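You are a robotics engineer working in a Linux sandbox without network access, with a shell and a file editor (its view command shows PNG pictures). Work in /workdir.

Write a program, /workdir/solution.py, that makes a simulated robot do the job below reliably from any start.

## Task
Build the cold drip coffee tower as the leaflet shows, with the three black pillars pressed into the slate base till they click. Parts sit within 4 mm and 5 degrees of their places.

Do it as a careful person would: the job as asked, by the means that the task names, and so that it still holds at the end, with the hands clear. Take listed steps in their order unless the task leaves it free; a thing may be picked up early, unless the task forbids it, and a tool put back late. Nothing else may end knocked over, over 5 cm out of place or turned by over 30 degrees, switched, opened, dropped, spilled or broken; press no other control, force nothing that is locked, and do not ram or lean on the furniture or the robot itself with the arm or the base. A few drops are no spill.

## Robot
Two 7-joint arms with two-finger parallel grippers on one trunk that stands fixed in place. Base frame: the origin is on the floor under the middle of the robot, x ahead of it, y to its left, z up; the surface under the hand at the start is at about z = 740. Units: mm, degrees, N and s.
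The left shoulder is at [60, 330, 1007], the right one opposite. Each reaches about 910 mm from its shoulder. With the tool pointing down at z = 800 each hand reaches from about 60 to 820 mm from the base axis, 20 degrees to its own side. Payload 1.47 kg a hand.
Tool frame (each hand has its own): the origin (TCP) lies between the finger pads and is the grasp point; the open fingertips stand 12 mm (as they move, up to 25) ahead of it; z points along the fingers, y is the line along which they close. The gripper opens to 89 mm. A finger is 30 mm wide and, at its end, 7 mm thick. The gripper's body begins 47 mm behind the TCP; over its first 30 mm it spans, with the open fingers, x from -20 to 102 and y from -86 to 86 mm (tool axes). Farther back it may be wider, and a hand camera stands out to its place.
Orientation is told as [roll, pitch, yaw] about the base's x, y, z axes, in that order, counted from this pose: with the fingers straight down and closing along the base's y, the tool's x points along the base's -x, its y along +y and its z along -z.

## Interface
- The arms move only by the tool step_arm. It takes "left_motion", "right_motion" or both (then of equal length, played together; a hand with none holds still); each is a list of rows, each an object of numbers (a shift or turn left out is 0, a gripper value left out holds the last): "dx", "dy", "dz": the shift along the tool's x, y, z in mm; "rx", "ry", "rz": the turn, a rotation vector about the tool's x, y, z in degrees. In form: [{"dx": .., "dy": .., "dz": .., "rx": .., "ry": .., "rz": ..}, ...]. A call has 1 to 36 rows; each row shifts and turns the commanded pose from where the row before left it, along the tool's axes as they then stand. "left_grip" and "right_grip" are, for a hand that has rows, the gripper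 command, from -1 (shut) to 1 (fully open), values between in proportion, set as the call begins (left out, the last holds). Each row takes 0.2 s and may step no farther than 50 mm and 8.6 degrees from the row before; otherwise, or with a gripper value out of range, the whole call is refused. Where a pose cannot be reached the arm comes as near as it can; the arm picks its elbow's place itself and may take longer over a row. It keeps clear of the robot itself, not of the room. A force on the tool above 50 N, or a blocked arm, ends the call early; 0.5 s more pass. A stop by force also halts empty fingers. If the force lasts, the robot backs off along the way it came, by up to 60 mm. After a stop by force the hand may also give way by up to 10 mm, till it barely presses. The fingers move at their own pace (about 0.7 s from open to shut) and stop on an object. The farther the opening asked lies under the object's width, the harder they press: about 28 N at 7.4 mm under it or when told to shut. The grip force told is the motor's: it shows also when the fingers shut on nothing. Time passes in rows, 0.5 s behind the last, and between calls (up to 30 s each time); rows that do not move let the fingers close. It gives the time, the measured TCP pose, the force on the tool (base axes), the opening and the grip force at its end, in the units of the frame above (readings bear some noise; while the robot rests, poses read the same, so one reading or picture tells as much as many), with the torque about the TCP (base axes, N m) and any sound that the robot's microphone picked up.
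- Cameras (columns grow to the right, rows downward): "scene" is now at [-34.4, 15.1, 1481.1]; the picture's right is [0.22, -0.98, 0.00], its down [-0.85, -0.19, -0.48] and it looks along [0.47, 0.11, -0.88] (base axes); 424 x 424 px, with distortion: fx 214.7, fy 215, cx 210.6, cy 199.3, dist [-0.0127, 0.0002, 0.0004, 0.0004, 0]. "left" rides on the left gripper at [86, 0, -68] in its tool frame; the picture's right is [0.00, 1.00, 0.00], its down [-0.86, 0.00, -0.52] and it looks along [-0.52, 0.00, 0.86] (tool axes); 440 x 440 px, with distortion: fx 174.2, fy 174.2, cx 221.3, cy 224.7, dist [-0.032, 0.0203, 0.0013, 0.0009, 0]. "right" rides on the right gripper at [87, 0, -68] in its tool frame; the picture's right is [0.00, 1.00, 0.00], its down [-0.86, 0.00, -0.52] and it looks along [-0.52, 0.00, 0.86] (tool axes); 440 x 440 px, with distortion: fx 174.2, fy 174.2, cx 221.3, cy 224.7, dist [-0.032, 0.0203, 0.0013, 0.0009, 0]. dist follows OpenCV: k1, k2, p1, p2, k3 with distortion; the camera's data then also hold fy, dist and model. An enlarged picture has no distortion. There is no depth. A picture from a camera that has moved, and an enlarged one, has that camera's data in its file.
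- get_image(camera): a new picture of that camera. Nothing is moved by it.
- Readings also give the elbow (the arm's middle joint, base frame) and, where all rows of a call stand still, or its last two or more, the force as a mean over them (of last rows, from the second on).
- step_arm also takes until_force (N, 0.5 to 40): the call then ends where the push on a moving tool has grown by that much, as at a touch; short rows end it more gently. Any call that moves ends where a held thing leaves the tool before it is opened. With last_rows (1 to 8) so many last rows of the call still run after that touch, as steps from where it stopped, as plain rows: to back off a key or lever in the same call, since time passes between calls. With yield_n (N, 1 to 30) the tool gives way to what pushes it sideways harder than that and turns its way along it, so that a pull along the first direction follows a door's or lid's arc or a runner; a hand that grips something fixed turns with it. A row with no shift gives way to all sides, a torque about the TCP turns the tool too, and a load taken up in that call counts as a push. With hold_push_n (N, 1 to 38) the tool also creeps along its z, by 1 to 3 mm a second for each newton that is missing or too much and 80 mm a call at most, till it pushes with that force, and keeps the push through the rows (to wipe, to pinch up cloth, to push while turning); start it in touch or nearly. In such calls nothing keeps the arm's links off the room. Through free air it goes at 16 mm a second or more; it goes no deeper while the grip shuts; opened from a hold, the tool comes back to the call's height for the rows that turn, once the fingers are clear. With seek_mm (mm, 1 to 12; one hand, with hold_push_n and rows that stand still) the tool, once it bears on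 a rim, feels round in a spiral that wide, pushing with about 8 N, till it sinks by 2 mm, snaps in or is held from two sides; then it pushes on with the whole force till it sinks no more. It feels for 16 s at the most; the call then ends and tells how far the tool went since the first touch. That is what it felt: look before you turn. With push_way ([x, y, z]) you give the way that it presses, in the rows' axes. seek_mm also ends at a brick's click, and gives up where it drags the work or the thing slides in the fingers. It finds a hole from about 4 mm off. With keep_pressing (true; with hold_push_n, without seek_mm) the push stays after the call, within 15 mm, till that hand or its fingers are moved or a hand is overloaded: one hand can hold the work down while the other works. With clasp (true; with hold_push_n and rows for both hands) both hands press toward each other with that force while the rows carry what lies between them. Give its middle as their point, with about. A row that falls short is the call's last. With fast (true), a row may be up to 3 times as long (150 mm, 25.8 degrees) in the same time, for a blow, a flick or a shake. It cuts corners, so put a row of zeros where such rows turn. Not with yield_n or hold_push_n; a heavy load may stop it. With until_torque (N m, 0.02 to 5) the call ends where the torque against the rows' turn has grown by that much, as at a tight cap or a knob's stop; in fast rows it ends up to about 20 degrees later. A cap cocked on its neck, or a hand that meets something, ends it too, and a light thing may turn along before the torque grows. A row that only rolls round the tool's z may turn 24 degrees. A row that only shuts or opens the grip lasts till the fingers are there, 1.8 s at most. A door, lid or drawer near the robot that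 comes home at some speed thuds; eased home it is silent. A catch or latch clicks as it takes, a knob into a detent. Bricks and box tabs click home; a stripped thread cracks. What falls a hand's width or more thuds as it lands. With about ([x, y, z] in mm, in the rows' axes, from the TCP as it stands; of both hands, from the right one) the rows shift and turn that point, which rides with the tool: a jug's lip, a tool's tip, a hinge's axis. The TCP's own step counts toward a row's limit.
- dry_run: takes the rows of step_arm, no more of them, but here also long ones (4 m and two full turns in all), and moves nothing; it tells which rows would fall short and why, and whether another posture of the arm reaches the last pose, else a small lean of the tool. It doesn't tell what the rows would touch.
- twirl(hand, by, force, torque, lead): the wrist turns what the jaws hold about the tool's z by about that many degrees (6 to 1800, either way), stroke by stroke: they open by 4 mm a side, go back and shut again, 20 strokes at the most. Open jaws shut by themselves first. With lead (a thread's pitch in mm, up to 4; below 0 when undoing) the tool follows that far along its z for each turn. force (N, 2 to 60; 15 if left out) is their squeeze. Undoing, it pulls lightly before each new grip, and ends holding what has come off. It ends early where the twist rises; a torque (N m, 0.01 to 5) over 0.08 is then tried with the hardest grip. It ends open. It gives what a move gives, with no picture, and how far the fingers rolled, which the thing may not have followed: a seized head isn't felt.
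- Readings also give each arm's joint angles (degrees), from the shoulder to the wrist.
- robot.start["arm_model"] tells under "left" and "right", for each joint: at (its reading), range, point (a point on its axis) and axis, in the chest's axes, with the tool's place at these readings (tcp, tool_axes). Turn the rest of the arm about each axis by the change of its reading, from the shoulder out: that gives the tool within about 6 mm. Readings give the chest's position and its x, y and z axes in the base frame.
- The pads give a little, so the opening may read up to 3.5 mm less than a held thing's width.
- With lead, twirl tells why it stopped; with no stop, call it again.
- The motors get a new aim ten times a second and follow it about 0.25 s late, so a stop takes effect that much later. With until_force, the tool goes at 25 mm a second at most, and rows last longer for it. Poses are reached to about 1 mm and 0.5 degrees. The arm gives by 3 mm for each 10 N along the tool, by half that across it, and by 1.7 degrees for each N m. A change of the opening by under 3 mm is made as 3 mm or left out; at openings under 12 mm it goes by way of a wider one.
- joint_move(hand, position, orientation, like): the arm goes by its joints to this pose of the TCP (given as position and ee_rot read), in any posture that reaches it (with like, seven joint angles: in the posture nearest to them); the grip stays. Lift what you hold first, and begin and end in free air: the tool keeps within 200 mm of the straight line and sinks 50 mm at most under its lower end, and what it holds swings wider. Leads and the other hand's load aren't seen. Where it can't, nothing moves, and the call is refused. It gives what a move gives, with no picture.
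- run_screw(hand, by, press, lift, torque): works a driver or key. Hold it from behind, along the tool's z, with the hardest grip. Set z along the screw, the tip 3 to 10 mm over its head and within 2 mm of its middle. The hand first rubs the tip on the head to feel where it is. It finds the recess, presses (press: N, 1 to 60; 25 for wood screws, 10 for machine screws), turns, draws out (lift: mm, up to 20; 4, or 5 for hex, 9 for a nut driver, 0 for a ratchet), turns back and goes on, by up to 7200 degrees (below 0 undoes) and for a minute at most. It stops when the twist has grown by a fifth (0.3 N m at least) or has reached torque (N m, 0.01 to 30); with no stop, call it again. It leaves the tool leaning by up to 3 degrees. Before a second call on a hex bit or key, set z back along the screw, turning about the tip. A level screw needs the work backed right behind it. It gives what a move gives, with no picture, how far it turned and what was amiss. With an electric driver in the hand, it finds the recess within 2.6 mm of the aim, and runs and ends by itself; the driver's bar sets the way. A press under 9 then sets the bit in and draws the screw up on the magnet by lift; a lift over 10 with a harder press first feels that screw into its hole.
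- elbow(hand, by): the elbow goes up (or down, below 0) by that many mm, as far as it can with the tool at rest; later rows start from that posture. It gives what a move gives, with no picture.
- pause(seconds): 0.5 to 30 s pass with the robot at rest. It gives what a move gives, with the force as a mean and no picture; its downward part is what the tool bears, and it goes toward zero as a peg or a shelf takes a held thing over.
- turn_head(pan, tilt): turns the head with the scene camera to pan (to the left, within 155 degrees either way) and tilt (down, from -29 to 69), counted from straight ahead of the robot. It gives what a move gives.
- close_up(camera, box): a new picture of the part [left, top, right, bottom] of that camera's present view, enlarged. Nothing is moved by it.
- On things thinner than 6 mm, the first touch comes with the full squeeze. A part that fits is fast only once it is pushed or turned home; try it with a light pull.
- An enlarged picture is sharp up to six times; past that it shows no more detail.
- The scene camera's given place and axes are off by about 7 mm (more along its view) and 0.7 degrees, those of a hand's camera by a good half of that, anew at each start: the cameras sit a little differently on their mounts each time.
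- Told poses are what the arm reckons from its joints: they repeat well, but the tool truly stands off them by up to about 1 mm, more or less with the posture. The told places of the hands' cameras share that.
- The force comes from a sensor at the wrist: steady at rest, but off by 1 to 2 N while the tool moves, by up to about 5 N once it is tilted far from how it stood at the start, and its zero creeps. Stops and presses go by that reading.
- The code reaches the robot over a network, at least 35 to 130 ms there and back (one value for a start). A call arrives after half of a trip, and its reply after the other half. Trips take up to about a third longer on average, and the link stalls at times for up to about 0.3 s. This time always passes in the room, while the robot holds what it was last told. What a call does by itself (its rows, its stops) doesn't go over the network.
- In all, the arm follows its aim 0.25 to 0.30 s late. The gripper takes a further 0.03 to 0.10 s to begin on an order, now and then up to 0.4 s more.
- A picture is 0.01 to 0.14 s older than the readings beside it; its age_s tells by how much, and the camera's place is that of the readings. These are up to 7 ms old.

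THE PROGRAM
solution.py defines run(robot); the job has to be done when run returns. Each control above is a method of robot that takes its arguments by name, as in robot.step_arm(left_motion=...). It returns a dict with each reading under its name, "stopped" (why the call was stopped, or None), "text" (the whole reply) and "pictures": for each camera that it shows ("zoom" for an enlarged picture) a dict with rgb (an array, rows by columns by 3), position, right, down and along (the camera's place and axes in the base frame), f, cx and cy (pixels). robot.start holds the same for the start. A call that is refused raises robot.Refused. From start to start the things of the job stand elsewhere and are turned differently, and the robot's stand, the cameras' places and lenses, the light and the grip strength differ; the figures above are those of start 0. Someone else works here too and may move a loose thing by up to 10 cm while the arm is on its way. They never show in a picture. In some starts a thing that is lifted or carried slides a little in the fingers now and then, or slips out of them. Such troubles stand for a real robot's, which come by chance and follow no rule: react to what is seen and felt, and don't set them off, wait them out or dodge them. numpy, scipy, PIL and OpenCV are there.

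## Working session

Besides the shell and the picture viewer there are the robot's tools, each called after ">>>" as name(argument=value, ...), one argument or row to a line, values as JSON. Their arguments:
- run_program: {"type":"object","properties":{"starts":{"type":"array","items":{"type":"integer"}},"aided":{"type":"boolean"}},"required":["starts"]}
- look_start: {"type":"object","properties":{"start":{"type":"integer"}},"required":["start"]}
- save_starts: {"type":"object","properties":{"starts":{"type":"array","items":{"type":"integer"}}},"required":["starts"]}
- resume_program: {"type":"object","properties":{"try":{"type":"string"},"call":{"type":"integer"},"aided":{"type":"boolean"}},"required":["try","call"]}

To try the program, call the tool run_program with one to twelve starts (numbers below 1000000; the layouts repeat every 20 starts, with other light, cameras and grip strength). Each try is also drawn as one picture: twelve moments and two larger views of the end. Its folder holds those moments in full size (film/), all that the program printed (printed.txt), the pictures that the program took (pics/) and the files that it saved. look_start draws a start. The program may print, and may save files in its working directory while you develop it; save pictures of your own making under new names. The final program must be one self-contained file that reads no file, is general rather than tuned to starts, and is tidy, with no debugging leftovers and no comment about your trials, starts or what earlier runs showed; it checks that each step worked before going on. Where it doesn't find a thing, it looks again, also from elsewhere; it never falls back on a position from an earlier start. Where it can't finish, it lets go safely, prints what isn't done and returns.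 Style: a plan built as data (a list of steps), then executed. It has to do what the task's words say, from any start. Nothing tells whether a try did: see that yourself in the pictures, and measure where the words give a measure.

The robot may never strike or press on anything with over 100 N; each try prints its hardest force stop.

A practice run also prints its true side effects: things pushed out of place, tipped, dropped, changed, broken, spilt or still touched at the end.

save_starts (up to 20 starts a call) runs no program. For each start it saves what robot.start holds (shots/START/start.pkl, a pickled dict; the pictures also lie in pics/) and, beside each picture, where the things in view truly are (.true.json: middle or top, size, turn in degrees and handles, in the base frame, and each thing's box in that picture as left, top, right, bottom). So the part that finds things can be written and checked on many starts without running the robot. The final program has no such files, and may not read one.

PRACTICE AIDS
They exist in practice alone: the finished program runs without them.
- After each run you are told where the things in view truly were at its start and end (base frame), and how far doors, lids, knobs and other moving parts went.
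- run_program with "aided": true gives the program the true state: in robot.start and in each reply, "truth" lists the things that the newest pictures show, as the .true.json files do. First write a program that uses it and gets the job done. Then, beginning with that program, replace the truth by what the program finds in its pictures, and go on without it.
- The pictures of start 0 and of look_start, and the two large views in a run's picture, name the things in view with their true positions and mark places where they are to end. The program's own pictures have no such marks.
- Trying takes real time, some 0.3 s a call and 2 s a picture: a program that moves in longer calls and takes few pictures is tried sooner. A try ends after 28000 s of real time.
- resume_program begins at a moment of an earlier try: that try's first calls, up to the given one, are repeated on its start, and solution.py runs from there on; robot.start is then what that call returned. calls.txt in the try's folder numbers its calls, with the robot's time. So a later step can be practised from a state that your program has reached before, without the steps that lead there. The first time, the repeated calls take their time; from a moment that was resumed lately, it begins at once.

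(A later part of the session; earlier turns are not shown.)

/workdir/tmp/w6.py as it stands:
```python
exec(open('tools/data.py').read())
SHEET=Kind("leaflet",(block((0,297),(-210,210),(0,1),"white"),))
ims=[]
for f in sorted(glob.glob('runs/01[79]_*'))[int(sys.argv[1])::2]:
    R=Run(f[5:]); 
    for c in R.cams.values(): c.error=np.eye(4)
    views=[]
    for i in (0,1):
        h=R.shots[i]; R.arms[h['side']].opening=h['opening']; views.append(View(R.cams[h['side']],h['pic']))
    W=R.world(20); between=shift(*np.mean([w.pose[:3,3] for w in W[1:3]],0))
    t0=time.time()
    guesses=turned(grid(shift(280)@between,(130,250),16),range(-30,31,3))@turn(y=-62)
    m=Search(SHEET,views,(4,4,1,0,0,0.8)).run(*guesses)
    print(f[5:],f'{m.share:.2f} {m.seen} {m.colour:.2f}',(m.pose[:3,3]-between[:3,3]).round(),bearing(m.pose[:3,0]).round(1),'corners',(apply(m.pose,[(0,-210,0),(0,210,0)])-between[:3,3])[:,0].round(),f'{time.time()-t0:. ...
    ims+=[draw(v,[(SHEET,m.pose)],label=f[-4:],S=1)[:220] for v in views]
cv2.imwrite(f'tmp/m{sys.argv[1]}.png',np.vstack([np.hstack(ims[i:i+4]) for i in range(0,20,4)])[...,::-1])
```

```bash
cd /workdir && cat src/g_build.py
```

```text
# ---------------------------------------------------------------- getting about

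MARGIN = 18.0


class Mover:
    """Takes the hands about without touching anything, and to where their cameras see what is wanted."""

    def __init__(self, robot):
        self.arms = [Arm(robot, "left"), Arm(robot, "right")]
        self.scene = Scene()

    def other(self, arm):
        return self.arms[1 - self.arms.index(arm)]

    def arms_for(self, point):
        """Both arms, first the one on whose side of the base the point lies."""
        return sorted(self.arms, key=lambda arm: arm.inward * (point[1] - self.scene.base.pose[1, 3]))

    def lifts(self, arm, poses):
        """How far each pose has to rise for the hand and its load to be clear of everything."""
        return lift_needed(apply(poses, arm.skin()), self.scene.besides(arm.load), MARGIN)

    def above(self, arm, pose):
        return raised(pose, self.lifts(arm, pose[None])[0])

    def travel(self, arm, goal):
        """Goes over whatever lies between, and ends as near over the goal as is clear."""
        goal = self.above(arm, goal)
        way = arm.straight_way(goal)
        heights = way[:, 2, 3] + self.lifts(arm, way)
        index = np.arange(len(way))
        slopes = np.linspace(-16, 16, 33)[:, None, None]
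        way[:, 2, 3] = (heights + slopes * (index[:, None] - index)).max(2).min(0)
        if distance(way[0], arm.aim) > 3:
            arm.go(way[0], pace=15)
        arm.go(*way[1:], pace=22 if arm.load else 30)
        if distance(way[-1], goal) > 3:
            arm.go(goal, pace=15)

    def park(self, arm):
        """Takes an arm out of the other's way, over the near outer corner of the board on its side."""
        pose = arm.facing_out(self.scene.board_of(arm).point(340) - (140, arm.inward * 130, 0), 5)
        if distance(arm.aim, pose) > 5:
            self.travel(arm, pose)
            if abs(arm.joints[2]) > 12:
                arm.swing_to(pose)

    def stand_off(self, arm, point, away, twist):
        """Takes the hand to where its camera has the point in the free part of its picture, if it can get there."""
        seen_at = apply(arm.camera.mount, away * unit(np.array([0, -0.25, 1])))
        poses = np.array([arm.facing_out(point, lean) @ turn(z=twist * arm.inward) @ shift(*-seen_at)
                          for lean in range(0, 50, 5)])
        poses[:, 2, 3] += self.lifts(arm, poses)
        rays = unit(point - apply(poses, arm.camera.mount[:3, 3]))
        costs = arm.postures(poses)[2] + 25 * length(rays[:, :2]) ** 2
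        if np.isinf(costs.min()):
            return False
        self.park(self.other(arm))
        self.travel(arm, poses[costs.argmin()])
        return True

    def views(self, arm, point, outline, standpoints):
        """Pictures of what lies inside an outline, for each distance and twist of the hand."""
        return [arm.camera.look(outline) for away, twist in standpoints if self.stand_off(arm, point, away, twist)]

    def overview(self, ahead, inward):
        """A wide picture from each hand, high over the table."""
        for arm in self.arms:
            arm.go(raised(arm.aim, max(TABLE + 370 - arm.aim[2, 3], 1)))
        for arm in self.arms[::-1]:
            arm.swing_to(arm.facing_out(arm.shoulder * (1, 1, 0) + (ahead, arm.inward * inward, TABLE + 370), 25))
        return [arm.camera.look_at(self.scene.table) for arm in self.arms]

    def survey(self, ahead, inward, twist):
        """Finds everything on the table, and how the cameras sit on the hands."""
        scene = self.scene
        scene.find_furniture(self.overview(ahead, inward))
        for arm in self.arms:
            self.park(arm)
        for arm in self.arms[::-1]:
            board, base = scene.board_of(arm), scene.base
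            outline = apply(board.pose, BOARD.outline(60, 1, inset=-30)[0])
            kit = self.views(arm, board.point(30), outline, ((440, twist), (400, twist + 70)))
            outline = apply(base.pose, BASE.solids[0].outline(12, 1, inset=-15)[0])
            scene.calibrate(self.views(arm, base.point(24), outline, ((260, 100), (330, 0), (200, 0), (260, -100))))
            scene.find_kit(board, kit)

    def look_round(self):
        for standpoint in ((400, 0, 0), (320, 100, -40), (470, 60, 35)):
            try:
                return self.survey(*standpoint)
            except Failure as failure:
                trouble = failure
        raise trouble

    def scan(self, thing, centre, span, away, twist):
        """Looks round a point from two sides for where a thing may be."""
        outline = centre + circle(0, span + max(thing.kind.radius, thing.kind.height / 2)).outline(0, 1)[0]
        views = self.views(self.arms_for(centre)[0], centre, outline, ((away, twist), (away - 30, twist + 80)))
        return self.scene.sightings(thing, views, centre, span) if views else []

    def look_for(self, thing):
        """Looks round a thing's last place, then farther off, and each time closely where it seems to be."""
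        last = np.array([*thing.middle[:2], TABLE + 30])
        for (x, y), twist in product(((0, 0), (0, 220), (0, -220), (180, 0), (-180, 0)), (-30, -80)):
            sightings = self.scan(thing, last + (x, y, 0), 130, 380, twist)
            places = [Thing(thing.kind, match.pose).middle for match in sightings]
            for place in places[:1] + [place for place in places[1:3] if length(place - places[0]) > 40][:1]:
                for match in self.scan(thing, place, 36, 240, twist)[:1]:
                    if match.share > SURE and match.share + match.colour / 2 > 0.62:
                        thing.pose = match.pose
                        return self.scene.bring_to_rest(thing)
        raise Gone(f"the {thing.kind.name} is nowhere to be seen")


# ---------------------------------------------------------------- building

LEANS = (0, 12, 22, 32, 42)
SPINS = range(0, 360, 10)
SIDE_GRASPS = (*product((-120, -105, -90, -75, 90, 105, 120), (0, 12)), (-60, 15), (75, 15))
SIDE_STEPS = ((0, 0), (1.8, 0), (-0.9, 1.6), (-0.9, -1.6))
PLAY = 0.7
MOST_FAILURES = 7


class Builder(Mover):
    """Carries out steps. `lost` holds the things that have to be looked for, `begun` the part last reached for."""

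    def __init__(self, robot):
        super().__init__(robot)
        self.refused, self.chance = robot.Refused, np.random.default_rng(0)
        self.tower, self.lost, self.begun, self.failures = self.scene.tower, [], None, 0

    def carriers(self, step):
        return [self.tower[below] for below in step.onto] or [self.scene.base]

    def seat(self, step):
        """The pose that the step's part is to have, from the places at which it meets its carriers.
        It uses some of the fit's play to come nearer to its spot on the base, so that errors do not add up."""
        points = np.array([apply(carrier.pose @ shift(z=step.depth), step.seat) for carrier in self.carriers(step)])
        pose = shift(*points.mean(0) - (0, 0, step.depth))
        if len(points) > 1:
            spots, found = np.array(PILLAR_SPOTS) @ (1, 1j), points[:, :2] @ (1, 1j)
            yaw = np.angle(np.vdot(spots - spots.mean(), found - found.mean()), deg=True)
            pose = pose @ turn(z=yaw) @ shift(-spots.mean().real, -spots.mean().imag)
        off = (apply(self.scene.base.pose, (*step.spot, 24)) - pose[:3, 3])[:2]
        return shift(*unit(off) * min(length(off) / 3, PLAY)) @ pose

    def misplacement(self, step, thing):
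        """How far the part is from its seat at its foot, at its top, or at a pillar's hole."""
        points = [(0, 0, 0), (0, 0, thing.kind.height)] if thing.kind.round else [(*spot, 0) for spot in PILLAR_SPOTS]
        return length(apply(thing.pose, points) - apply(self.seat(step), points)).max()

    def confirm(self, arm, things):
        """Measures the things from where the hand is; those that are not there count as lost."""
        missing = self.scene.measure(arm, things)
        if any(thing in self.tower.values() for thing in missing):
            self.lost.append(self.scene.base)
        fast = [thing for step, thing in self.tower.items() if step.click]
        self.lost += [thing for thing in missing if thing not in fast]
        if missing:
            raise Failure(f"the {missing[0].kind.name} is not where it was")

    # -- choosing a grasp

    def costs(self, arm, thing, poses, grasps, left_out=()):
        """How awkward it is to have the hand at the part, and to come down to it, for each pose and grasp.
        After failures chance plays a part, so that the same thing is not tried over and over."""
        tools, opening = poses @ grasps, jaw_opening(thing.kind, grasps[0])
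        points, body = apply(tools, hand_skin(opening)), apply(tools @ inverse(grasps), thing.kind.skin)
        room = clearance(points, self.scene.besides(thing, *left_out), 20)
        hovers = tools.copy()
        both = np.concatenate([points, body - (0, 0, SLIDE)], 1)
        hovers[:, 2, 3] += np.maximum(lift_needed(both, self.scene.besides(thing), MARGIN), 60)
        strain = np.maximum(arm.postures(tools)[2], arm.postures(hovers)[2])
        costs = strain + ((20 - room) / 5) ** 2 + self.failures * self.chance.random(len(tools))
        drift = np.abs(tools[:, 2, 1]) * (body[..., 2].max(1) - points[..., 2].min(1))
        between_fingers = drift < (opening - jaw_width(thing.kind, grasps[0])) / 2 - 3
        return np.where((room > 1) & between_fingers & (tools[:, 2, 2] < -0.6), costs, np.inf)

    def best_spin(self, arm, step, thing, grasp):
        """The cost of the easiest way that the part may be turned in its seat, and that turn."""
        turns = np.array([turn(z=spin) for spin in (SPINS if thing.kind.round else (0,))])
        costs = self.costs(arm, thing, self.seat(step) @ turns, grasp[None], self.carriers(step))
        return costs.min(), turns[costs.argmin()]

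    def placing_cost(self, arm, step, thing, grasp):
        return self.best_spin(arm, step, thing, grasp)[0] + ((180 - tilt(grasp)) / 16) ** 2

    def grasps(self, arm, step, thing):
        """Ways to take the part, with their costs. One that has fallen over is taken from the side."""
        kind = thing.kind
        for lean, spins, higher in product(LEANS, [SPINS] if kind.round else [(0,), (180,)], (0, 0.28)):
            grasps = np.array([grasp_pose(kind, spin, lean, higher * kind.overlap) for spin in spins])
            costs = self.costs(arm, thing, thing.pose, grasps) + 100 * higher
            if np.isfinite(costs.min()):
                yield costs.min() + self.placing_cost(arm, step, thing, grasps[costs.argmin()]), grasps[costs.argmin()]
        for lean, lower in SIDE_GRASPS if kind.round and tilt(thing.pose) > 35 else ():
            grasps = np.array([side_grasp(kind, spin, lean, lower) for spin in SPINS])
            costs = self.costs(arm, thing, thing.pose, grasps) + 10 * (1 + (thing.pose @ grasps)[:, 2, 2])
            yield costs.min() + ((abs(lean) - 90) / 15) ** 2 + lower / 4, grasps[costs.argmin()]

    def choose(self, step):
        """The part, arm and grasp with which the step is easiest. A part that has been begun with goes first."""
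        loose = [part for part in self.scene.parts if part.kind is step.kind and part not in self.tower.values()]
        options = []
        for thing in loose:
            for arm in self.arms_for(thing.middle):
                found = [(cost + 100 * (thing is not self.begun), thing, arm, grasp)
                         for cost, grasp in self.grasps(arm, step, thing) if np.isfinite(cost)]
                options += found
                if found:
                    break
        if not options:
            self.lost += loose[:1]
            raise Failure(f"no hand can bring the {step.kind.name} to its place")
        return min(options, key=lambda option: option[0])[1:]

    # -- taking

    def hover(self, arm, thing, grasp, pose):
        opening = jaw_opening(thing.kind, grasp)
        if abs(arm.opening - opening) > 2:
            arm.grip(opening)
        self.travel(arm, pose)

    def close_on(self, arm, thing, grasp, start=None):
        """Goes to a part from a start, or else from straight above, and shuts the fingers."""
        tool, opening = thing.pose @ grasp, arm.opening
        arm.go(raised(tool, arm.gap(tool)) if start is None else start, pace=8)
        arm.go(tool, pace=5, until_force=6)
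        arm.settle(tool, (0, 0, 15))
        off = inverse(arm.pose) @ tool
        arm.grip(0)
        if abs(arm.opening - jaw_width(thing.kind, grasp)) > 4:
            arm.grip(opening)
            raise Failure(f"the fingers missed the {thing.kind.name}")
        arm.load, arm.hold = thing, shift(off[0, 3], 0, off[2, 3]) @ inverse(grasp)
        arm.gripped, arm.source = arm.opening, arm.pose

    def fetch(self, step):
        """Picks up a part for the step, and returns the arm that holds it."""
        thing, arm, grasp = self.choose(step)
        self.begun = thing
        self.park(self.other(arm))
        tops = [carrier.point(carrier.kind.height) for carrier in self.carriers(step)]
        if len(tops) > 1 and self.stand_off(arm, np.mean(tops, 0), 210, 0):
            self.confirm(arm, self.carriers(step))
        self.hover(arm, thing, grasp, raised(thing.pose @ grasp, 50))
        self.confirm(arm, [thing])
        self.scene.bring_to_rest(thing)
        try:
            self.close_on(arm, thing, grasp)
        except Failure:
            self.lost.append(thing)
            raise
        arm.go(raised(arm.aim, 28), pace=4, until_force=10)
        height = thing.middle[2]
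        self.scene.measure_load(arm)
        if height - thing.middle[2] > 3 + thing.kind.overlap / 8:
            self.set_down(arm)
            raise Failure(f"the {thing.kind.name} has slid in the fingers")
        return arm

    def meeting(self, giver, step):
        """Where a hand best holds out its load, with the top toward the other hand, and that hand's grasp."""
        taker, thing, given = self.other(giver), giver.load, inverse(giver.hold)
        lean = min(LEANS, key=lambda lean: self.placing_cost(taker, step, thing, grasp_pose(thing.kind, 0, lean)))
        grasps = np.array([grasp_pose(thing.kind, spin, lean) for spin in SPINS[::3]])
        room = np.minimum(room_between_hands(thing.kind, given, grasps), 8)
        slanted = np.array([shift(380, 0, TABLE + 350) @ turn(x=slant * taker.inward) for slant in (20, 35, 50, 65)])
        poses = turned(slanted, SPINS[::2])
        costs = np.where(room > 1, (8 - room) ** 2, np.inf)
        for arm, tools in ((giver, poses[:, None] @ given), (taker, poses[:, None] @ grasps)):
            strain = arm.postures(tools.reshape(-1, 4, 4))[2].reshape(len(poses), -1)
            costs = costs + np.where(tools[..., 1, 2] * arm.inward > 0.3, strain, np.inf)
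        if np.isinf(costs.min()):
            self.put_back(giver)
            raise Failure(f"the hands cannot pass the {thing.kind.name} between them")
        pose, grasp = np.unravel_index(costs.argmin(), costs.shape)
        return poses[pose] @ given, grasps[grasp]

    def hand_over(self, giver, step):
        """Passes a part that is held from the side to the other hand, which takes it from its top."""
        taker, thing = self.other(giver), giver.load
        offer, grasp = self.meeting(giver, step)
        self.park(taker)
        self.travel(giver, shift(*offer[:3, 3]) @ tool_turn(heading_of(offer), 0))
        self.travel(giver, offer)
        self.scene.measure_load(giver)
        start = thing.pose @ raised(grasp, thing.kind.overlap + 20)
        self.hover(taker, thing, grasp, start)
        self.close_on(taker, thing, grasp, start)
        taker.source = taker.facing_out(raised(giver.source, thing.kind.grip[2])[:3, 3], 180 - tilt(grasp))
        giver.release()
        giver.go(giver.aim @ shift(z=-100), pace=10)
        return taker

    # -- placing

    def put(self, arm, step):
        """Carries the load to its seat, looks at both, and sets it in."""
        self.park(self.other(arm))
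        cost, spin = self.best_spin(arm, step, arm.load, inverse(arm.hold))
        if np.isinf(cost):
            self.put_back(arm)
            raise Failure(f"the {step.name} cannot be brought to its place as it is held")

        def seated():
            return self.seat(step) @ spin @ inverse(arm.hold)

        aside = shift(*-50 * unit(seated()[:3, 0] * (1, 1, 0)))
        self.travel(arm, aside @ raised(seated(), step.depth + 30))
        self.confirm(arm, self.carriers(step))
        self.scene.measure_load(arm)
        self.travel(arm, seated())
        for x, y in SIDE_STEPS:
            over = shift(x, y, step.depth + 3) @ seated()
            arm.go(over, pace=5, until_force=6)
            arm.settle(over, arm.foot)
            if (self.press_home if step.click else self.lower)(arm, seated()):
                return
            arm.go(raised(arm.aim, over[2, 3] + 3 - arm.aim[2, 3]), pace=4)
            self.scene.measure_load(arm)
        raise Failure(f"the {step.name} does not go into its place")

    def lower(self, arm, seated):
        """Goes down till the load bears, and leans on it a little. Tells whether it has gone in."""
        while True:
            arm.move(raised(arm.aim, -arm.gap(seated) - 4), pace=1.2, until_force=3.5)
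            touch = arm.gap(seated)
            if touch > 2.5:
                arm.move(raised(arm.aim, -3), pace=1.5)
            if arm.gap(seated) <= 2.5 or arm.gap(seated) > touch - 1.5:
                return arm.gap(seated) <= 2.5

    def press_home(self, arm, seated):
        """Finds the hole under the load, and presses it in. Tells whether it has clicked."""
        arm.clicked, free = False, arm.force[2]
        arm.move(raised(arm.aim, -arm.gap(seated)), pace=1.2, until_force=3.5)
        arm.push(seated, free + 8)
        if arm.gap(seated) > 9:
            arm.move(arm.pose, pace=6)
            arm.seek()
        if arm.gap(seated) < 9.5:
            arm.push(seated, free + 45)
        arm.move(raised(arm.pose, -1), pace=6)
        return arm.clicked

    def let_go(self, arm, carriers=()):
        """Opens the fingers, just high enough for them to clear the load's carriers, and backs off."""
        opened = hand_skin(jaw_opening(arm.load.kind, arm.hold))
        rise = lift_needed(apply(arm.pose[None], opened), carriers, 2)[0]
        thing, resting = arm.load, arm.load.pose
        if rise > 0:
            arm.go(raised(arm.aim, rise), pace=3)
        arm.release()
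        thing.pose = resting
        arm.go(self.above(arm, raised(arm.aim, 30)), pace=6)

    def set_down(self, arm):
        """Lowers the load from over the place that it was taken from, and lets go."""
        arm.move(raised(arm.source, -30), pace=3, until_force=4)
        self.let_go(arm)

    def put_back(self, arm):
        self.travel(arm, arm.source)
        self.set_down(arm)

    def straighten(self, arm, step, pillar):
        """A pillar can click in askew; then it is taken again and set upright."""
        grasp = inverse(arm.hold)
        for _ in range(3):
            self.confirm(arm, [self.scene.base])
            self.confirm(arm, [pillar])
            if self.misplacement(step, pillar) < 2:
                return
            self.close_on(arm, pillar, grasp)
            wanted = self.seat(step) @ turn(z=bearing(pillar.pose[:3, 0])) @ inverse(arm.hold)
            wanted = raised(wanted, arm.gap(wanted))
            arm.move(wanted, pace=1)
            arm.move(arm.correction(wanted), pace=1)
            self.let_go(arm)

    # -- one step after the other

    def carry_out(self, step):
        arm = next((arm for arm in self.arms if arm.load), None)
        if arm and arm.load.kind is not step.kind:
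            return self.put_back(arm)
        arm = arm or self.fetch(step)
        if is_sideways(arm.hold):
            arm = self.hand_over(arm, step)
        thing = arm.load
        self.put(arm, step)
        if step.click:
            self.tower[step] = thing
        self.let_go(arm, self.carriers(step))
        if step.click:
            return self.straighten(arm, step, thing)
        self.confirm(arm, [thing])
        if self.misplacement(step, thing) > 4:
            raise Failure(f"the {step.name} does not sit right")
        self.tower[step] = thing

    def back_off(self):
        """Lets go of the tower and takes the hands up. A load that has left the fingers counts as lost."""
        for arm in self.arms:
            arm.rest()
            if arm.load in self.tower.values():
                arm.release()
            elif arm.load and arm.opening < 5:
                self.lost.append(arm.load)
                arm.release()
            elif arm.load:
                self.scene.measure_load(arm)
            lift = self.lifts(arm, arm.aim[None])[0]
            if lift > 2:
                arm.go(raised(arm.aim, lift), pace=5, until_force=10)

    def find_lost(self):
        """Looks for the lost things. The tower goes with its base; a part that has left the tower is put in anew."""
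        while self.lost:
            thing, before = self.lost[0], self.lost[0].pose
            self.look_for(thing)
            self.lost.pop(0)
            if thing is self.scene.base:
                for part in self.tower.values():
                    part.pose = thing.pose @ inverse(before) @ part.pose
            elif distance(thing.pose, before) > 10:
                for step in [step for step, part in self.tower.items() if part is thing]:
                    del self.tower[step]

    def undone(self, plan):
        return [step for step in plan if step not in self.tower]

    def build(self, plan):
        """Carries out the first step that is not done, till none is left or one has failed too often."""
        most_done = 0
        while self.undone(plan):
            try:
                if self.failures:
                    self.back_off()
                    self.find_lost()
                self.carry_out(self.undone(plan)[0])
                if len(self.tower) > most_done:
                    most_done, self.failures = len(self.tower), 0
            except (Failure, self.refused) as failure:
                self.failures += 1
                if self.failures > MOST_FAILURES or isinstance(failure, Gone):
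                    raise

    def withdraw(self):
        """Sets down whatever is still held, and takes both hands away."""
        self.back_off()
        for arm in sorted(self.arms, key=lambda arm: not arm.load):
            if arm.load:
                self.put_back(arm)
            self.park(arm)
```

```bash
cd /workdir && cat src/h_plan.py; cat tools/data.py; cat tmp/dev_log.py; cat tools/mock.py
```

```text
# ---------------------------------------------------------------- the plan, in the leaflet's order

@dataclass(frozen=True, eq=False)
class Step:
    """A part goes `depth` deep into its `seat`, given in the frame of the parts that it goes `onto`, or of the base."""
    name: str
    kind: Kind
    onto: tuple
    seat: tuple
    depth: float
    click: bool = False

    @property
    def spot(self):
        """Where the part belongs on the base, seen from above."""
        return self.onto[0].spot if len(self.onto) == 1 else self.seat[:2]


ORDINALS = ("first", "second", "third")
PLAN = [
    Step("beaker", BEAKER, (), (0, 0, 24), 6),
    *(black := [Step(f"{ordinal} black pillar", BLACK_PILLAR, (), (*spot, 12), 12, click=True)
                for ordinal, spot in zip(ORDINALS, PILLAR_SPOTS)]),
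    lower_deck := Step("lower deck", DECK, black, (0, 0, 107), 23),
    cup := Step("grounds cup", CUP, [lower_deck], (0, 0, -12), 22),
    Step("drip screen", SCREEN, [cup], (0, 0, 50), 17),
    *(brass := [Step(f"{ordinal} brass pillar", BRASS_PILLAR, [below], (0, 0, 117), 13)
                for ordinal, below in zip(ORDINALS, black)]),
    upper_deck := Step("upper deck", DECK, brass, (0, 0, 85), 14),
    tank := Step("water tank", TANK, [upper_deck], (0, 0, -24), 9),
    Step("lid", LID, [tank], (0, 0, 89), 7),
]


def run(robot):
    builder = Builder(robot)
    try:
        builder.look_round()
        builder.build(PLAN)
    except (Failure, robot.Refused) as failure:
        print(f"Gave up: {failure}. Not done: {', '.join(step.name for step in builder.undone(PLAN))}.")
    try:
        if builder.scene.base:
            builder.withdraw()
    except (Failure, robot.Refused) as failure:
        print(f"The hands could not be taken clear: {failure}.")
"""Offline access to kept shots, with the current sources."""
import sys,glob,pickle,json,os,time,types
os.environ['OMP_NUM_THREADS']='1'; os.environ['OPENBLAS_NUM_THREADS']='1'
for f in sorted(glob.glob('/workdir/src/*.py')): exec(compile(open(f).read(),f,'exec'))
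cv2.setNumThreads(1)
np.set_printoptions(suppress=True,precision=2,linewidth=200)
src=open('/workdir/tmp/dev_log.py').read()
exec(src[src.index('KINDS ='):src.index('class Spy')]); exec(src[src.index('def truth_pose'):src.index('SHOTS = []')])
log=lambda *a:None
RUNS=['011_start0']+[f'012_start{n}' for n in (21,42,66,87,109,133,156,179)]
class Run:
    def __init__(s,name):
        s.name=name; d=pickle.load(open(f'/workdir/runs/{name}/data.pkl','rb')); s.shots,s.calls,s.start=d['shots'],d['calls'],d['start']
        s.arms={k:Arm(s,k) for k in ('left','right')}; s.cams={k:a.camera for k,a in s.arms.items()}
        if os.path.exists(f'/workdir/tmp/cal_{name}.pkl'):
            for k,e in pickle.load(open(f'/workdir/tmp/cal_{name}.pkl','rb')).items(): s.cams[k].error=e
    def view(s,i):
        h=s.shots[i]
        if 'error' in h and not os.path.exists(f'/workdir/tmp/cal_{s.name}.pkl'): s.cams[h['side']].error=[g for g in s.shots if g['side']==h['side']][-1]['error']
        h=s.shots[i]; s.arms[h['side']].opening=h['opening']; pic=dict(h['pic'])
        if 'dist' in pic:
            K=np.array([[pic['f'],0,pic['cx']],[0,pic['f'],pic['cy']],[0,0,1]]); pic['rgb']=cv2.undistort(pic['rgb'],K,np.array(pic['dist']))
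        return View(s.cams[h['side']],pic)
    def world(s,i): return [Thing(KINDS[n],P) if n in KINDS else None for n,P in s.shots[i]['world']]
    def truth(s,i,kind,near):
        c=[(distance(truth_pose(t),near),truth_pose(t),t) for t in s.shots[i]['truth'] if t['name']==kind.name]
        return min(c,key=lambda x:x[0]) if c else (999,near,None)
    def tagged(s,tag,side=None): return [i for i,h in enumerate(s.shots) if h['tag']==tag and side in (None,h['side'])]
def draw(view,items,others=(),label='',S=2):
    im=cv2.resize(view.rgb.astype(np.uint8),None,fx=S,fy=S,interpolation=cv2.INTER_CUBIC)
    im=(255*(im/255.)**0.7).astype(np.uint8)
    for kind,pose in items:
        pt,px,nm,sh=(e[0] for e in view.contours(kind,pose[None])); sh=sh&view.in_sight(pt,others)
        m=view.edge_match(px,nm,1.5)
        for p,v in zip(px[sh],m[sh]): cv2.circle(im,(int((p.real+.5)*S*4-2),int((p.imag+.5)*S*4-2)),3*S,(0,255,0) if v>.4 else (255,0,0),-1,cv2.LINE_AA,2)
    cv2.putText(im,label,(3,13*S),0,0.42*S,(255,255,0),S); return im
def sheet(ims,cols,S=None,out='/workdir/tmp/m.png'):
    ims=[cv2.resize(i,(S,S),interpolation=cv2.INTER_AREA) if S else i for i in ims]
    while len(ims)%cols: ims.append(ims[0]*0)
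    cv2.imwrite(out,np.vstack([np.hstack(ims[i:i+cols]) for i in range(0,len(ims),cols)])[...,::-1])
# ---- dev: logging wrapper
import pickle, time, traceback
LOGF = open('log.txt', 'w')
def log(*a):
    print(*a, file=LOGF, flush=True)
KINDS = {k.name: k for k in (BASE, DECK, BLACK_PILLAR, BRASS_PILLAR, BEAKER, CUP, SCREEN, TANK, LID, PEG_BOARD, RACK_BOARD)}
class Spy:
    def __init__(s, robot):
        s.r = robot; s.start = robot.start; s.Refused = robot.Refused; s.n = 0; s.truth = robot.start.get('truth') or []; s.clock = 0; s.calls=[]
    def __getattr__(s, name):
        def call(**kw):
            try: r = getattr(s.r, name)(**kw)
            except s.Refused as e: log('REFUSED', name, e); raise
            s.n += 1; s.clock = r.get('clock', s.clock)
            if r.get('truth'): s.truth = r['truth']
            s.calls.append((s.n, name, {k: v for k, v in r.items() if k not in ('pictures', 'text')}))
            h = 'left' if 'left_motion' in kw or kw.get('hand') == 'left' or kw.get('camera') == 'left' else 'right'
            extra = [l for l in r['text'].split('\n') if not l.startswith(('left_', 'right_', 'clock', 'chest', 'head', 'left j', 'right j'))]
            if name in ('get_image', 'close_up'): log(f'  #{s.n} {s.clock} {name} {h}')
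            elif name == 'dry_run': log(f'  #{s.n}', extra)
            else:
                o = {k: (round(v,2) if isinstance(v,float) else v) for k, v in kw.items() if not k.endswith('motion') and k not in ('like', 'position', 'orientation', 'hand', 'push_way')}
                x = ' '.join(extra).replace('the force on the tool changed by as much as was asked', 'touch').split('; the commanded')[0]
                log(f'  #{s.n} {s.clock} {h[0]} n{len(kw.get(h + "_motion", []))}', o or '', r[h + '_position'], r[h + '_ee_rot'], 'F', r[h + '_ft_force'], 'M', r[h + '_wrist_torque'], 'op', r[h + '_opening'], 'J', np.round(r[h + '_joint angles']).astype(int).tolist(), x[:200])
                if 'heard' in r['text'] and 'snap' not in r['text']: log('HEARD', s.n, [l for l in extra if 'heard' in l])
            return r
        return call
def truth_pose(t):
    k = KINDS[t['name']]; c = np.array(t['centre'], float)
    yaw = t['yaw'] + (90 if 'board' in t['name'] else 0)
    P = shift(*c) @ turn(y=-t['tilt'] if t['tilt'] > 8 else 0) @ turn(z=yaw)
    return P @ shift(0, -{'slate base': 7.5, 'walnut deck': 15.5}.get(t['name'], 0), -t['size'][2] / 2)
SHOTS = []
def versus(kind, pose):
    c = apply(pose, (0, {'slate base': 7.5, 'walnut deck': 15.5}.get(kind.name, 0), kind.height / 2))
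    T = [t for t in SPY.truth if t['name'] == kind.name]
    if not T: return ''
    t = min(T, key=lambda t: length(c - t['centre']))
    return f"err {(c - t['centre']).round(1)} ttilt {t['tilt']}"
_view = View.__init__
def _v(self, camera, picture):
    _view(self, camera, picture); arm = camera.arm; S = BUILDER.scene
    things = [t for t in (S.base, *S.boards, *S.parts) if t]
    SHOTS.append(dict(tag=STACK[-1] if STACK else '', stack=list(STACK), side=arm.side, pic=picture, opening=arm.opening, truth=SPY.truth, n=SPY.n, error=camera.error,
                      world=[(t.kind.name, t.pose) for t in things], load=things.index(arm.load) if arm.load else None, hold=arm.hold))
View.__init__ = _v
_srun = Search.run
def _s(self, *g):
    t0 = time.process_time(); m = _srun(self, *g); mid = (0, 0, self.kind.height / 2)
    moved = (apply(m.pose, mid) - (apply(g[0], mid) if len(g) == 1 else 0)).round(1)
    if 'measure_load' in STACK: return m
    log(f'    see[{len(SHOTS) - 1}] {self.kind.name} share {m.share:.2f} n{m.seen} col {m.colour:.2f} {"moved" if len(g) == 1 else "at"} {moved} tilt {tilt(m.pose):.1f}', versus(self.kind, m.pose), f'{time.process_time() - t0:.0f}s')
    return m
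Search.run = _s
_ml = Scene.measure_load
def _ml2(self, arm):
    before = arm.load.middle; _ml(self, arm)
    log(f'    load[{len(SHOTS) - 1}] {arm.load.kind.name} moved {(arm.load.middle - before).round(1)} tilt {tilt(arm.load.pose):.1f}', versus(arm.load.kind, arm.load.pose))
Scene.measure_load = _ml2
_ch = Builder.choose
def _ch2(self, step):
    thing, arm, grasp = r = _ch(self, step); log(f'    chose {arm.side} lean {180 - tilt(grasp):.0f} at {thing.middle.round()} tilt {tilt(thing.pose):.0f}'); return r
Builder.choose = _ch2
_mis = Builder.misplacement
def _m(self, step, thing):
    v = _mis(self, step, thing); log(f'    misplaced {v:.1f}'); return v
Builder.misplacement = _m
_init = Builder.__init__
def _i(self, robot):
    global BUILDER
    BUILDER = self; _init(self, robot)
Builder.__init__ = _i
_run = run
def run(robot):
    global SPY
    SPY = Spy(robot)
    t0 = time.process_time()
    try: _run(SPY)
    except Exception: log(traceback.format_exc()); print(traceback.format_exc()[-600:])
    finally:
        pickle.dump(dict(shots=SHOTS, calls=SPY.calls, start={k: v for k, v in robot.start.items()}), open('data.pkl', 'wb'))
        print('calls', SPY.n, 'clock', SPY.clock, 'cpu', round(time.process_time() - t0), 'pics', len(SHOTS), 'failures', FAILS)
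STACK, FAILS = [], []
def _trace(cls, name, quiet=False):
    f = getattr(cls, name)
    def g(self, *a, **k):
        if not quiet: log(name.upper(), *[getattr(x, 'name', None) or getattr(getattr(x, 'kind', None), 'name', None) or getattr(x, 'side', '') for x in a], getattr(self, 'side', ''))
        STACK.append(name)
        try: return f(self, *a, **k)
        except Failure as e:
            if not getattr(e, 'told', 0): log('FAILURE in', name, e); FAILS.append(str(e)[4:44]); e.told = 1
            raise
        finally: STACK.pop()
    setattr(cls, name, g)
for _n in ('carry_out', 'hand_over', 'press_home', 'lower', 'put_back', 'survey', 'look_for', 'back_off', 'straighten', 'withdraw'): _trace(Builder, _n)
for _n in ('fetch', 'put', 'let_go', 'overview', 'close_on'): _trace(Builder, _n, True)
for _n in ('measure', 'measure_load'): _trace(Scene, _n, True)
_trace(Arm, 'seek')
_cal = Scene.calibrate
def _c(self, views):
    _cal(self, views); e = views[0].camera.error; log('  camera', e[:3, 3].round(1), rotation_vector(e).round(2), 'base', versus(BASE, self.base.pose))
Scene.calibrate = _c
"""Offline check of the planner: ideal robot, truth as sight. mock.py [fall] starts..."""
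import sys,glob,pickle,json,os,time
os.environ['OMP_NUM_THREADS']='1'; os.environ['OPENBLAS_NUM_THREADS']='1'
for f in sorted(glob.glob('/workdir/src/*.py')): exec(compile(open(f).read(),f,'exec'))
src=open('/workdir/tmp/dev_log.py').read()
exec(src[src.index('KINDS ='):src.index('class Spy')]); exec(src[src.index('def truth_pose'):src.index('SHOTS = []')])
FALL=sys.argv[1]=='fall'
class Mock:
    Refused=KeyError
    def __init__(s,n):
        s.start=pickle.load(open(f'/workdir/shots/{n}/start.pkl','rb'))
        s.truth=[t for f in sorted(glob.glob(f'/workdir/shots/{n}/pics/*.true.json')) for t in json.load(open(f))['things']]
        if not any('rack' in t['name'] for t in s.truth):
            c=[t for t in s.truth if 'peg' in t['name']][0]['centre']; s.truth.append(dict(name='bamboo rack board',centre=[c[0],c[1]+530,751],size=[250,320,22],yaw=-90,tilt=0))
        s.things=[]
        for t in s.truth:
            if t['name'] in KINDS:
                P=truth_pose(t)
                if not any(x.kind.name==t['name'] and distance(x.pose,P)<30 for x in s.things): s.things.append(Thing(KINDS[t['name']],P))
ST={}
Camera.look=lambda s,p:1
def ff(s,v):
    T=R.things; s.base=[t for t in T if t.kind is BASE][0]; s.boards=[t for t in T if t.kind in KITS]
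    c=np.mean([b.pose for b in s.boards],0)[:3,3]
    s.fixtures=[Thing(LEAFLET,shift(175)@shift(*c)),*(Thing(CLUTTER,b.pose) for b in s.boards)]
def fk(s,board,v):
    if len(v)<2: ST['bad'].append('kit views')
    s.parts+=[t for t in R.things if t.kind in KITS[board.kind]]
    s.fixtures=[t for t in s.fixtures if t.kind is not CLUTTER or distance(t.pose,board.pose)>1]
def cal(s,v):
    if len(v)<4: ST['bad'].append('calib views')
Scene.find_furniture=ff; Scene.find_kit=fk; Scene.calibrate=cal; Scene.measure=lambda *a:[]; Scene.measure_load=lambda *a:None
def fa(s,t,v,c,span):
    if len(v)<2: ST['bad'].append('find views')
    return [Match(t.pose,1,200,1)]
Scene.sightings=fa
def move(s,*poses,pace=30.,**o):
    rows=s.rows(poses,pace); ST['t']+=len(rows)*.2+.8
    way=np.array([blend(a,b,k) for a,b in zip([s.aim,*poses],poses) for k in (.5,1)])
    q,p,strain=s.postures(way)
    ST['stretch']=max(ST['stretch'],length(p[:,5]-s.shoulder).max()); ST['j6']=min(ST['j6'],q[:,5].min()); ST['j7']=max(ST['j7'],abs(q[:,6]).max()); ST['j5']=max(ST['j5'],abs(q[:,4]).max())
    if np.isinf(strain).any(): ST['bad'].append((ST['step'],s.side,way[np.isinf(strain)][0][:3,3].round().tolist(),q[np.isinf(strain)][0].round().tolist()))
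    s.aim=s.pose=poses[-1]; s.joints=q[-1]
    if s.load: s.load.pose=s.pose@s.hold
Arm.move=move
def grip(s,o): s.opening=o or ST['w']; ST['t']+=1.2
Arm.grip=grip; Arm.rest=lambda s:None
Arm.swing_to=lambda s,p:(setattr(s,'aim',p),setattr(s,'pose',p))
Builder.lower=Builder.press_home=lambda s,arm,seated:(arm.move(seated,pace=1.2),True)[1]
_c=Builder.close_on
def close_on(s,arm,thing,grasp,*start):
    ST['w']=jaw_width(thing.kind,grasp)
    ST['out'].append(f"{thing.kind.name.split()[-1][:3]}:{arm.side[0]}{180-tilt(grasp):.0f}"); _c(s,arm,thing,grasp,*start)
Builder.close_on=close_on
for n in map(int,sys.argv[1+FALL:]):
    ST.update(t=0,stretch=0,j6=180,j7=0,j5=0,bad=[],out=[],step='look'); t0=time.time(); rng=np.random.default_rng(n)
    R=Mock(n); b=Builder(R)
    try:
        b.look_round()
        for step in PLAN:
            ST['step']=step.name
            if FALL and step.kind.round:
                t=[p for p in b.scene.parts if p.kind is step.kind and p not in b.tower.values()][0]; b.begun=t; k=t.kind; old=t.pose
                for _ in range(200):
                    c=old[:3,3]+rng.uniform(-100,100,3); t.pose=shift(*c)@turn(z=rng.uniform(0,360))@turn(y={LID:139,SCREEN:122}.get(k,90))@shift(z=-k.height/2)
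                    pts=apply(t.pose,k.skin); g=b.scene.ground(t.middle[None],t)[0]; t.pose=raised(t.pose,g-pts[:,2].min())
                    if lift_needed(apply(t.pose[None],k.skin),b.scene.besides(t),0)[0]<1: break
                b.look_for(t)
                try: b.choose(step)
                except Failure: ST['out'].append('NOGRASP'); t.pose=old
            b.carry_out(step)
        b.withdraw()
    except Failure as e: print('   FAIL',e)
    print(n,' '.join(ST['out']),*[f"{k}={ST[k]:.0f}" for k in ('t','stretch','j5','j6','j7')],f'cpu{time.time()-t0:.0f}',ST['bad'][:3],flush=True)
```

```bash
cd /workdir && sed -i 's/(0,1),"white"/(-3,0),"white"/' tmp/w6.py && rm -f tmp/m0.png tmp/m1.png && nproc && (timeout 550 python3 tmp/w6.py 0 > tmp/w6_0.txt 2>&1 & timeout 550 python3 tmp/w6.py 1 > tmp/w6_1.txt 2>&1; wait); cat tmp/w6_0.txt tmp/w6_1.txt
```

```text
2
017_start1001 0.81 112 0.33 [274. -78.  -0.] 0.8 corners [277. 271.] 3s
017_start1004 0.63 138 0.35 [ 244. -111.    3.] 18.0 corners [309. 179.] 2s
017_start1007 0.66 128 0.35 [262. -29.  -0.] 7.7 corners [290. 234.] 2s
017_start1013 0.69 89 0.29 [283.  59.  -3.] 2.3 corners [291. 275.] 2s
019_start1040 0.71 129 0.33 [266. -77.   0.] -4.0 corners [251. 280.] 2s
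019_start1045 0.83 123 0.30 [280. -30.   3.] -3.3 corners [268. 292.] 2s
019_start1050 0.62 97 0.29 [290. -73.   1.] 14.7 corners [343. 236.] 2s
019_start1052 0.80 130 0.40 [283. -42.  -8.] 10.7 corners [322. 244.] 2s
019_start1055 0.62 93 0.31 [257.  82.   1.] 9.6 corners [293. 222.] 2s
019_start1058 0.80 118 0.35 [270.  13.   3.] -14.2 corners [219. 322.] 2s
017_start1002 0.74 73 0.27 [279.  55.   0.] 3.7 corners [293. 266.] 2s
017_start1006 0.68 108 0.21 [246. -70.   3.] 14.1 corners [298. 195.] 2s
017_start1009 0.70 125 0.37 [280. -59.   7.] 9.5 corners [315. 245.] 2s
017_start1016 0.72 124 0.38 [245. -77.   0.] 11.6 corners [287. 203.] 2s
019_start1043 0.75 119 0.36 [238.  50.  -1.] 1.1 corners [242. 234.] 2s
019_start1048 0.62 120 0.31 [262.  -8.   2.] -14.3 corners [211. 314.] 2s
019_start1051 0.78 108 0.26 [272. 107.   2.] 2.8 corners [282. 262.] 2s
019_start1054 0.73 132 0.24 [272. -83.  -2.] 14.3 corners [324. 220.] 2s
019_start1057 0.67 136 0.34 [264. -25.   1.] 21.0 corners [339. 188.] 2s
019_start1059 0.65 115 0.35 [262. -82.   3.] 8.8 corners [294. 229.] 2s
```

```bash
cd /workdir && cat tools/callpics.py; grep -n "pause" runs/020_start2002/calls.txt runs/020_start2009/calls.txt | head -20; sed -n 372,386p runs/020_start2002/calls.txt | cut -c1-220
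```

```text
"""callpics.py RUN COLS SIZE first last : montage of the close-ups between two call numbers"""
import sys,glob,cv2,numpy as np
run,cols,S,a,b=sys.argv[1],*map(int,sys.argv[2:6])
calls=[l.split() for l in open(f'/workdir/runs/{run}/calls.txt')]; zs=[int(c[0]) for c in calls if c[-1]=='close_up']
fs=sorted(glob.glob(f'/workdir/runs/{run}/pics/*zoom.png')); assert len(fs)==len(zs),(len(fs),len(zs))
ims=[]
for n,f in zip(zs,fs):
    if a<=n<=b:
        im=cv2.resize(cv2.imread(f),(S,S),interpolation=cv2.INTER_AREA); cv2.putText(im,f'#{n}',(2,14),0,0.5,(0,255,0),1); ims.append(im)
while len(ims)%cols: ims.append(ims[0]*0)
cv2.imwrite('/workdir/tmp/m.png',np.vstack([np.hstack(ims[i:i+cols]) for i in range(0,len(ims),cols)]))
runs/020_start2002/calls.txt:381:381 812.1 s pause
runs/020_start2002/calls.txt:382:382 813.7 s pause
runs/020_start2002/calls.txt:413:413 928.5 s pause
runs/020_start2002/calls.txt:414:414 930.1 s pause
runs/020_start2009/calls.txt:46:46 128.8 s pause
runs/020_start2009/calls.txt:47:47 130.4 s pause
runs/020_start2009/calls.txt:292:292 684.1 s pause
runs/020_start2009/calls.txt:293:293 685.6 s pause
runs/020_start2009/calls.txt:417:417 1003.0 s pause
runs/020_start2009/calls.txt:418:418 1004.5 s pause
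runs/020_start2009/calls.txt:447:447 1116.1 s pause
runs/020_start2009/calls.txt:448:448 1117.7 s pause
372 796.3 s step_arm
373 796.4 s close_up
374 798.0 s step_arm
375 801.0 s step_arm
376 802.2 s step_arm
377 804.7 s step_arm
378 804.7 s close_up
379 809.0 s step_arm
380 810.5 s step_arm
381 812.1 s pause
382 813.7 s pause
383 814.9 s step_arm
384 817.3 s step_arm
385 821.0 s step_arm
386 821.1 s close_up
```

View /workdir/tmp/m1.png

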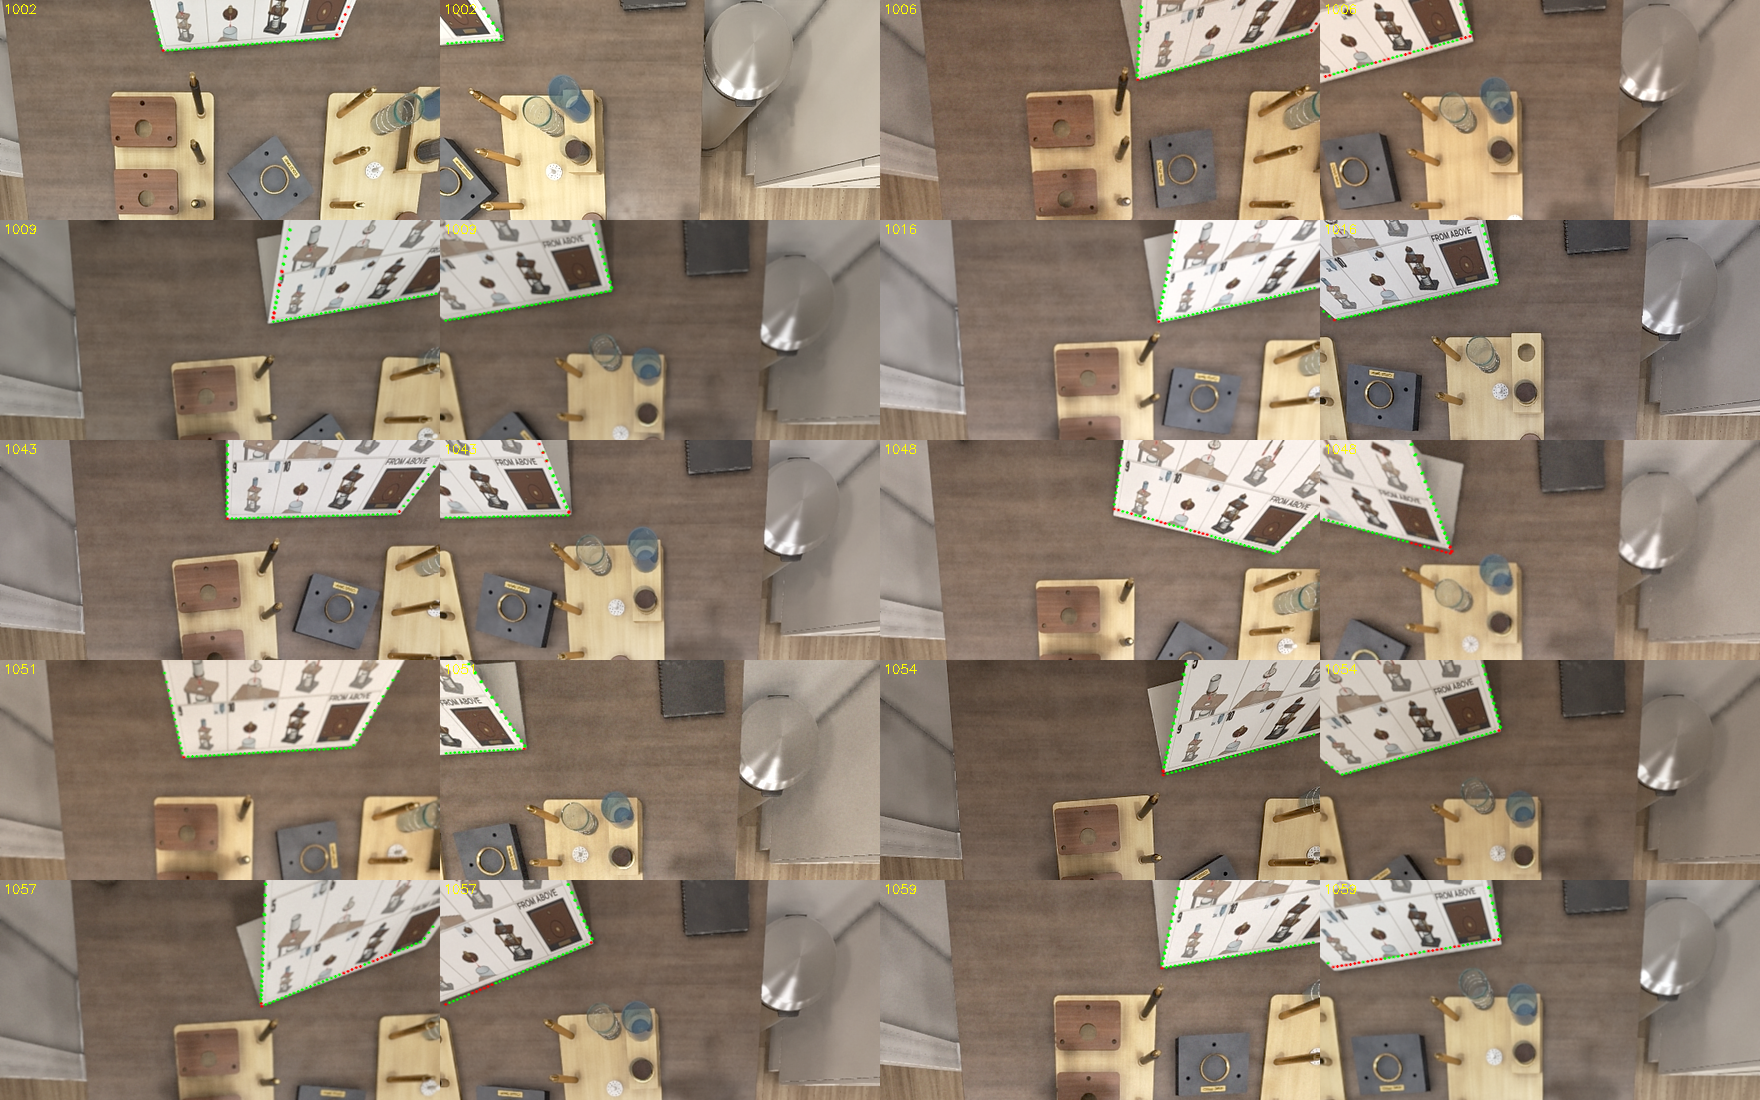

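```bash
cd /workdir && python3 tools/callpics.py 020_start2002 5 330 360 412 && cp tmp/m.png tmp/ma.png && python3 tools/callpics.py 020_start2009 6 300 280 325 && cp tmp/m.png tmp/mb.png && python3 tools/callpics.py 020_start2009 6 300 400 447 && cp tmp/m.png tmp/mc.png; ls runs/020_start2002; sed -n 284,296p runs/020_start2009/calls.txt; sed -n 405,420p runs/020_start2009/calls.txt
```

```text
calls.txt
film
film.png
pics
printed.txt
solution.py
284 663.9 s step_arm
285 664.9 s step_arm
286 666.0 s step_arm
287 668.0 s step_arm
288 668.1 s close_up
289 680.0 s step_arm
290 682.2 s step_arm
291 682.2 s close_up
292 684.1 s pause
293 685.6 s pause
294 687.9 s step_arm
295 688.0 s close_up
296 691.1 s step_arm
405 978.0 s step_arm
406 983.6 s step_arm
407 983.7 s close_up
408 985.2 s step_arm
409 988.2 s step_arm
410 989.2 s step_arm
411 990.2 s step_arm
412 991.3 s step_arm
413 993.7 s step_arm
414 993.8 s close_up
415 998.0 s step_arm
416 1001.4 s step_arm
417 1003.0 s pause
418 1004.5 s pause
419 1005.7 s step_arm
420 1007.7 s step_arm
```

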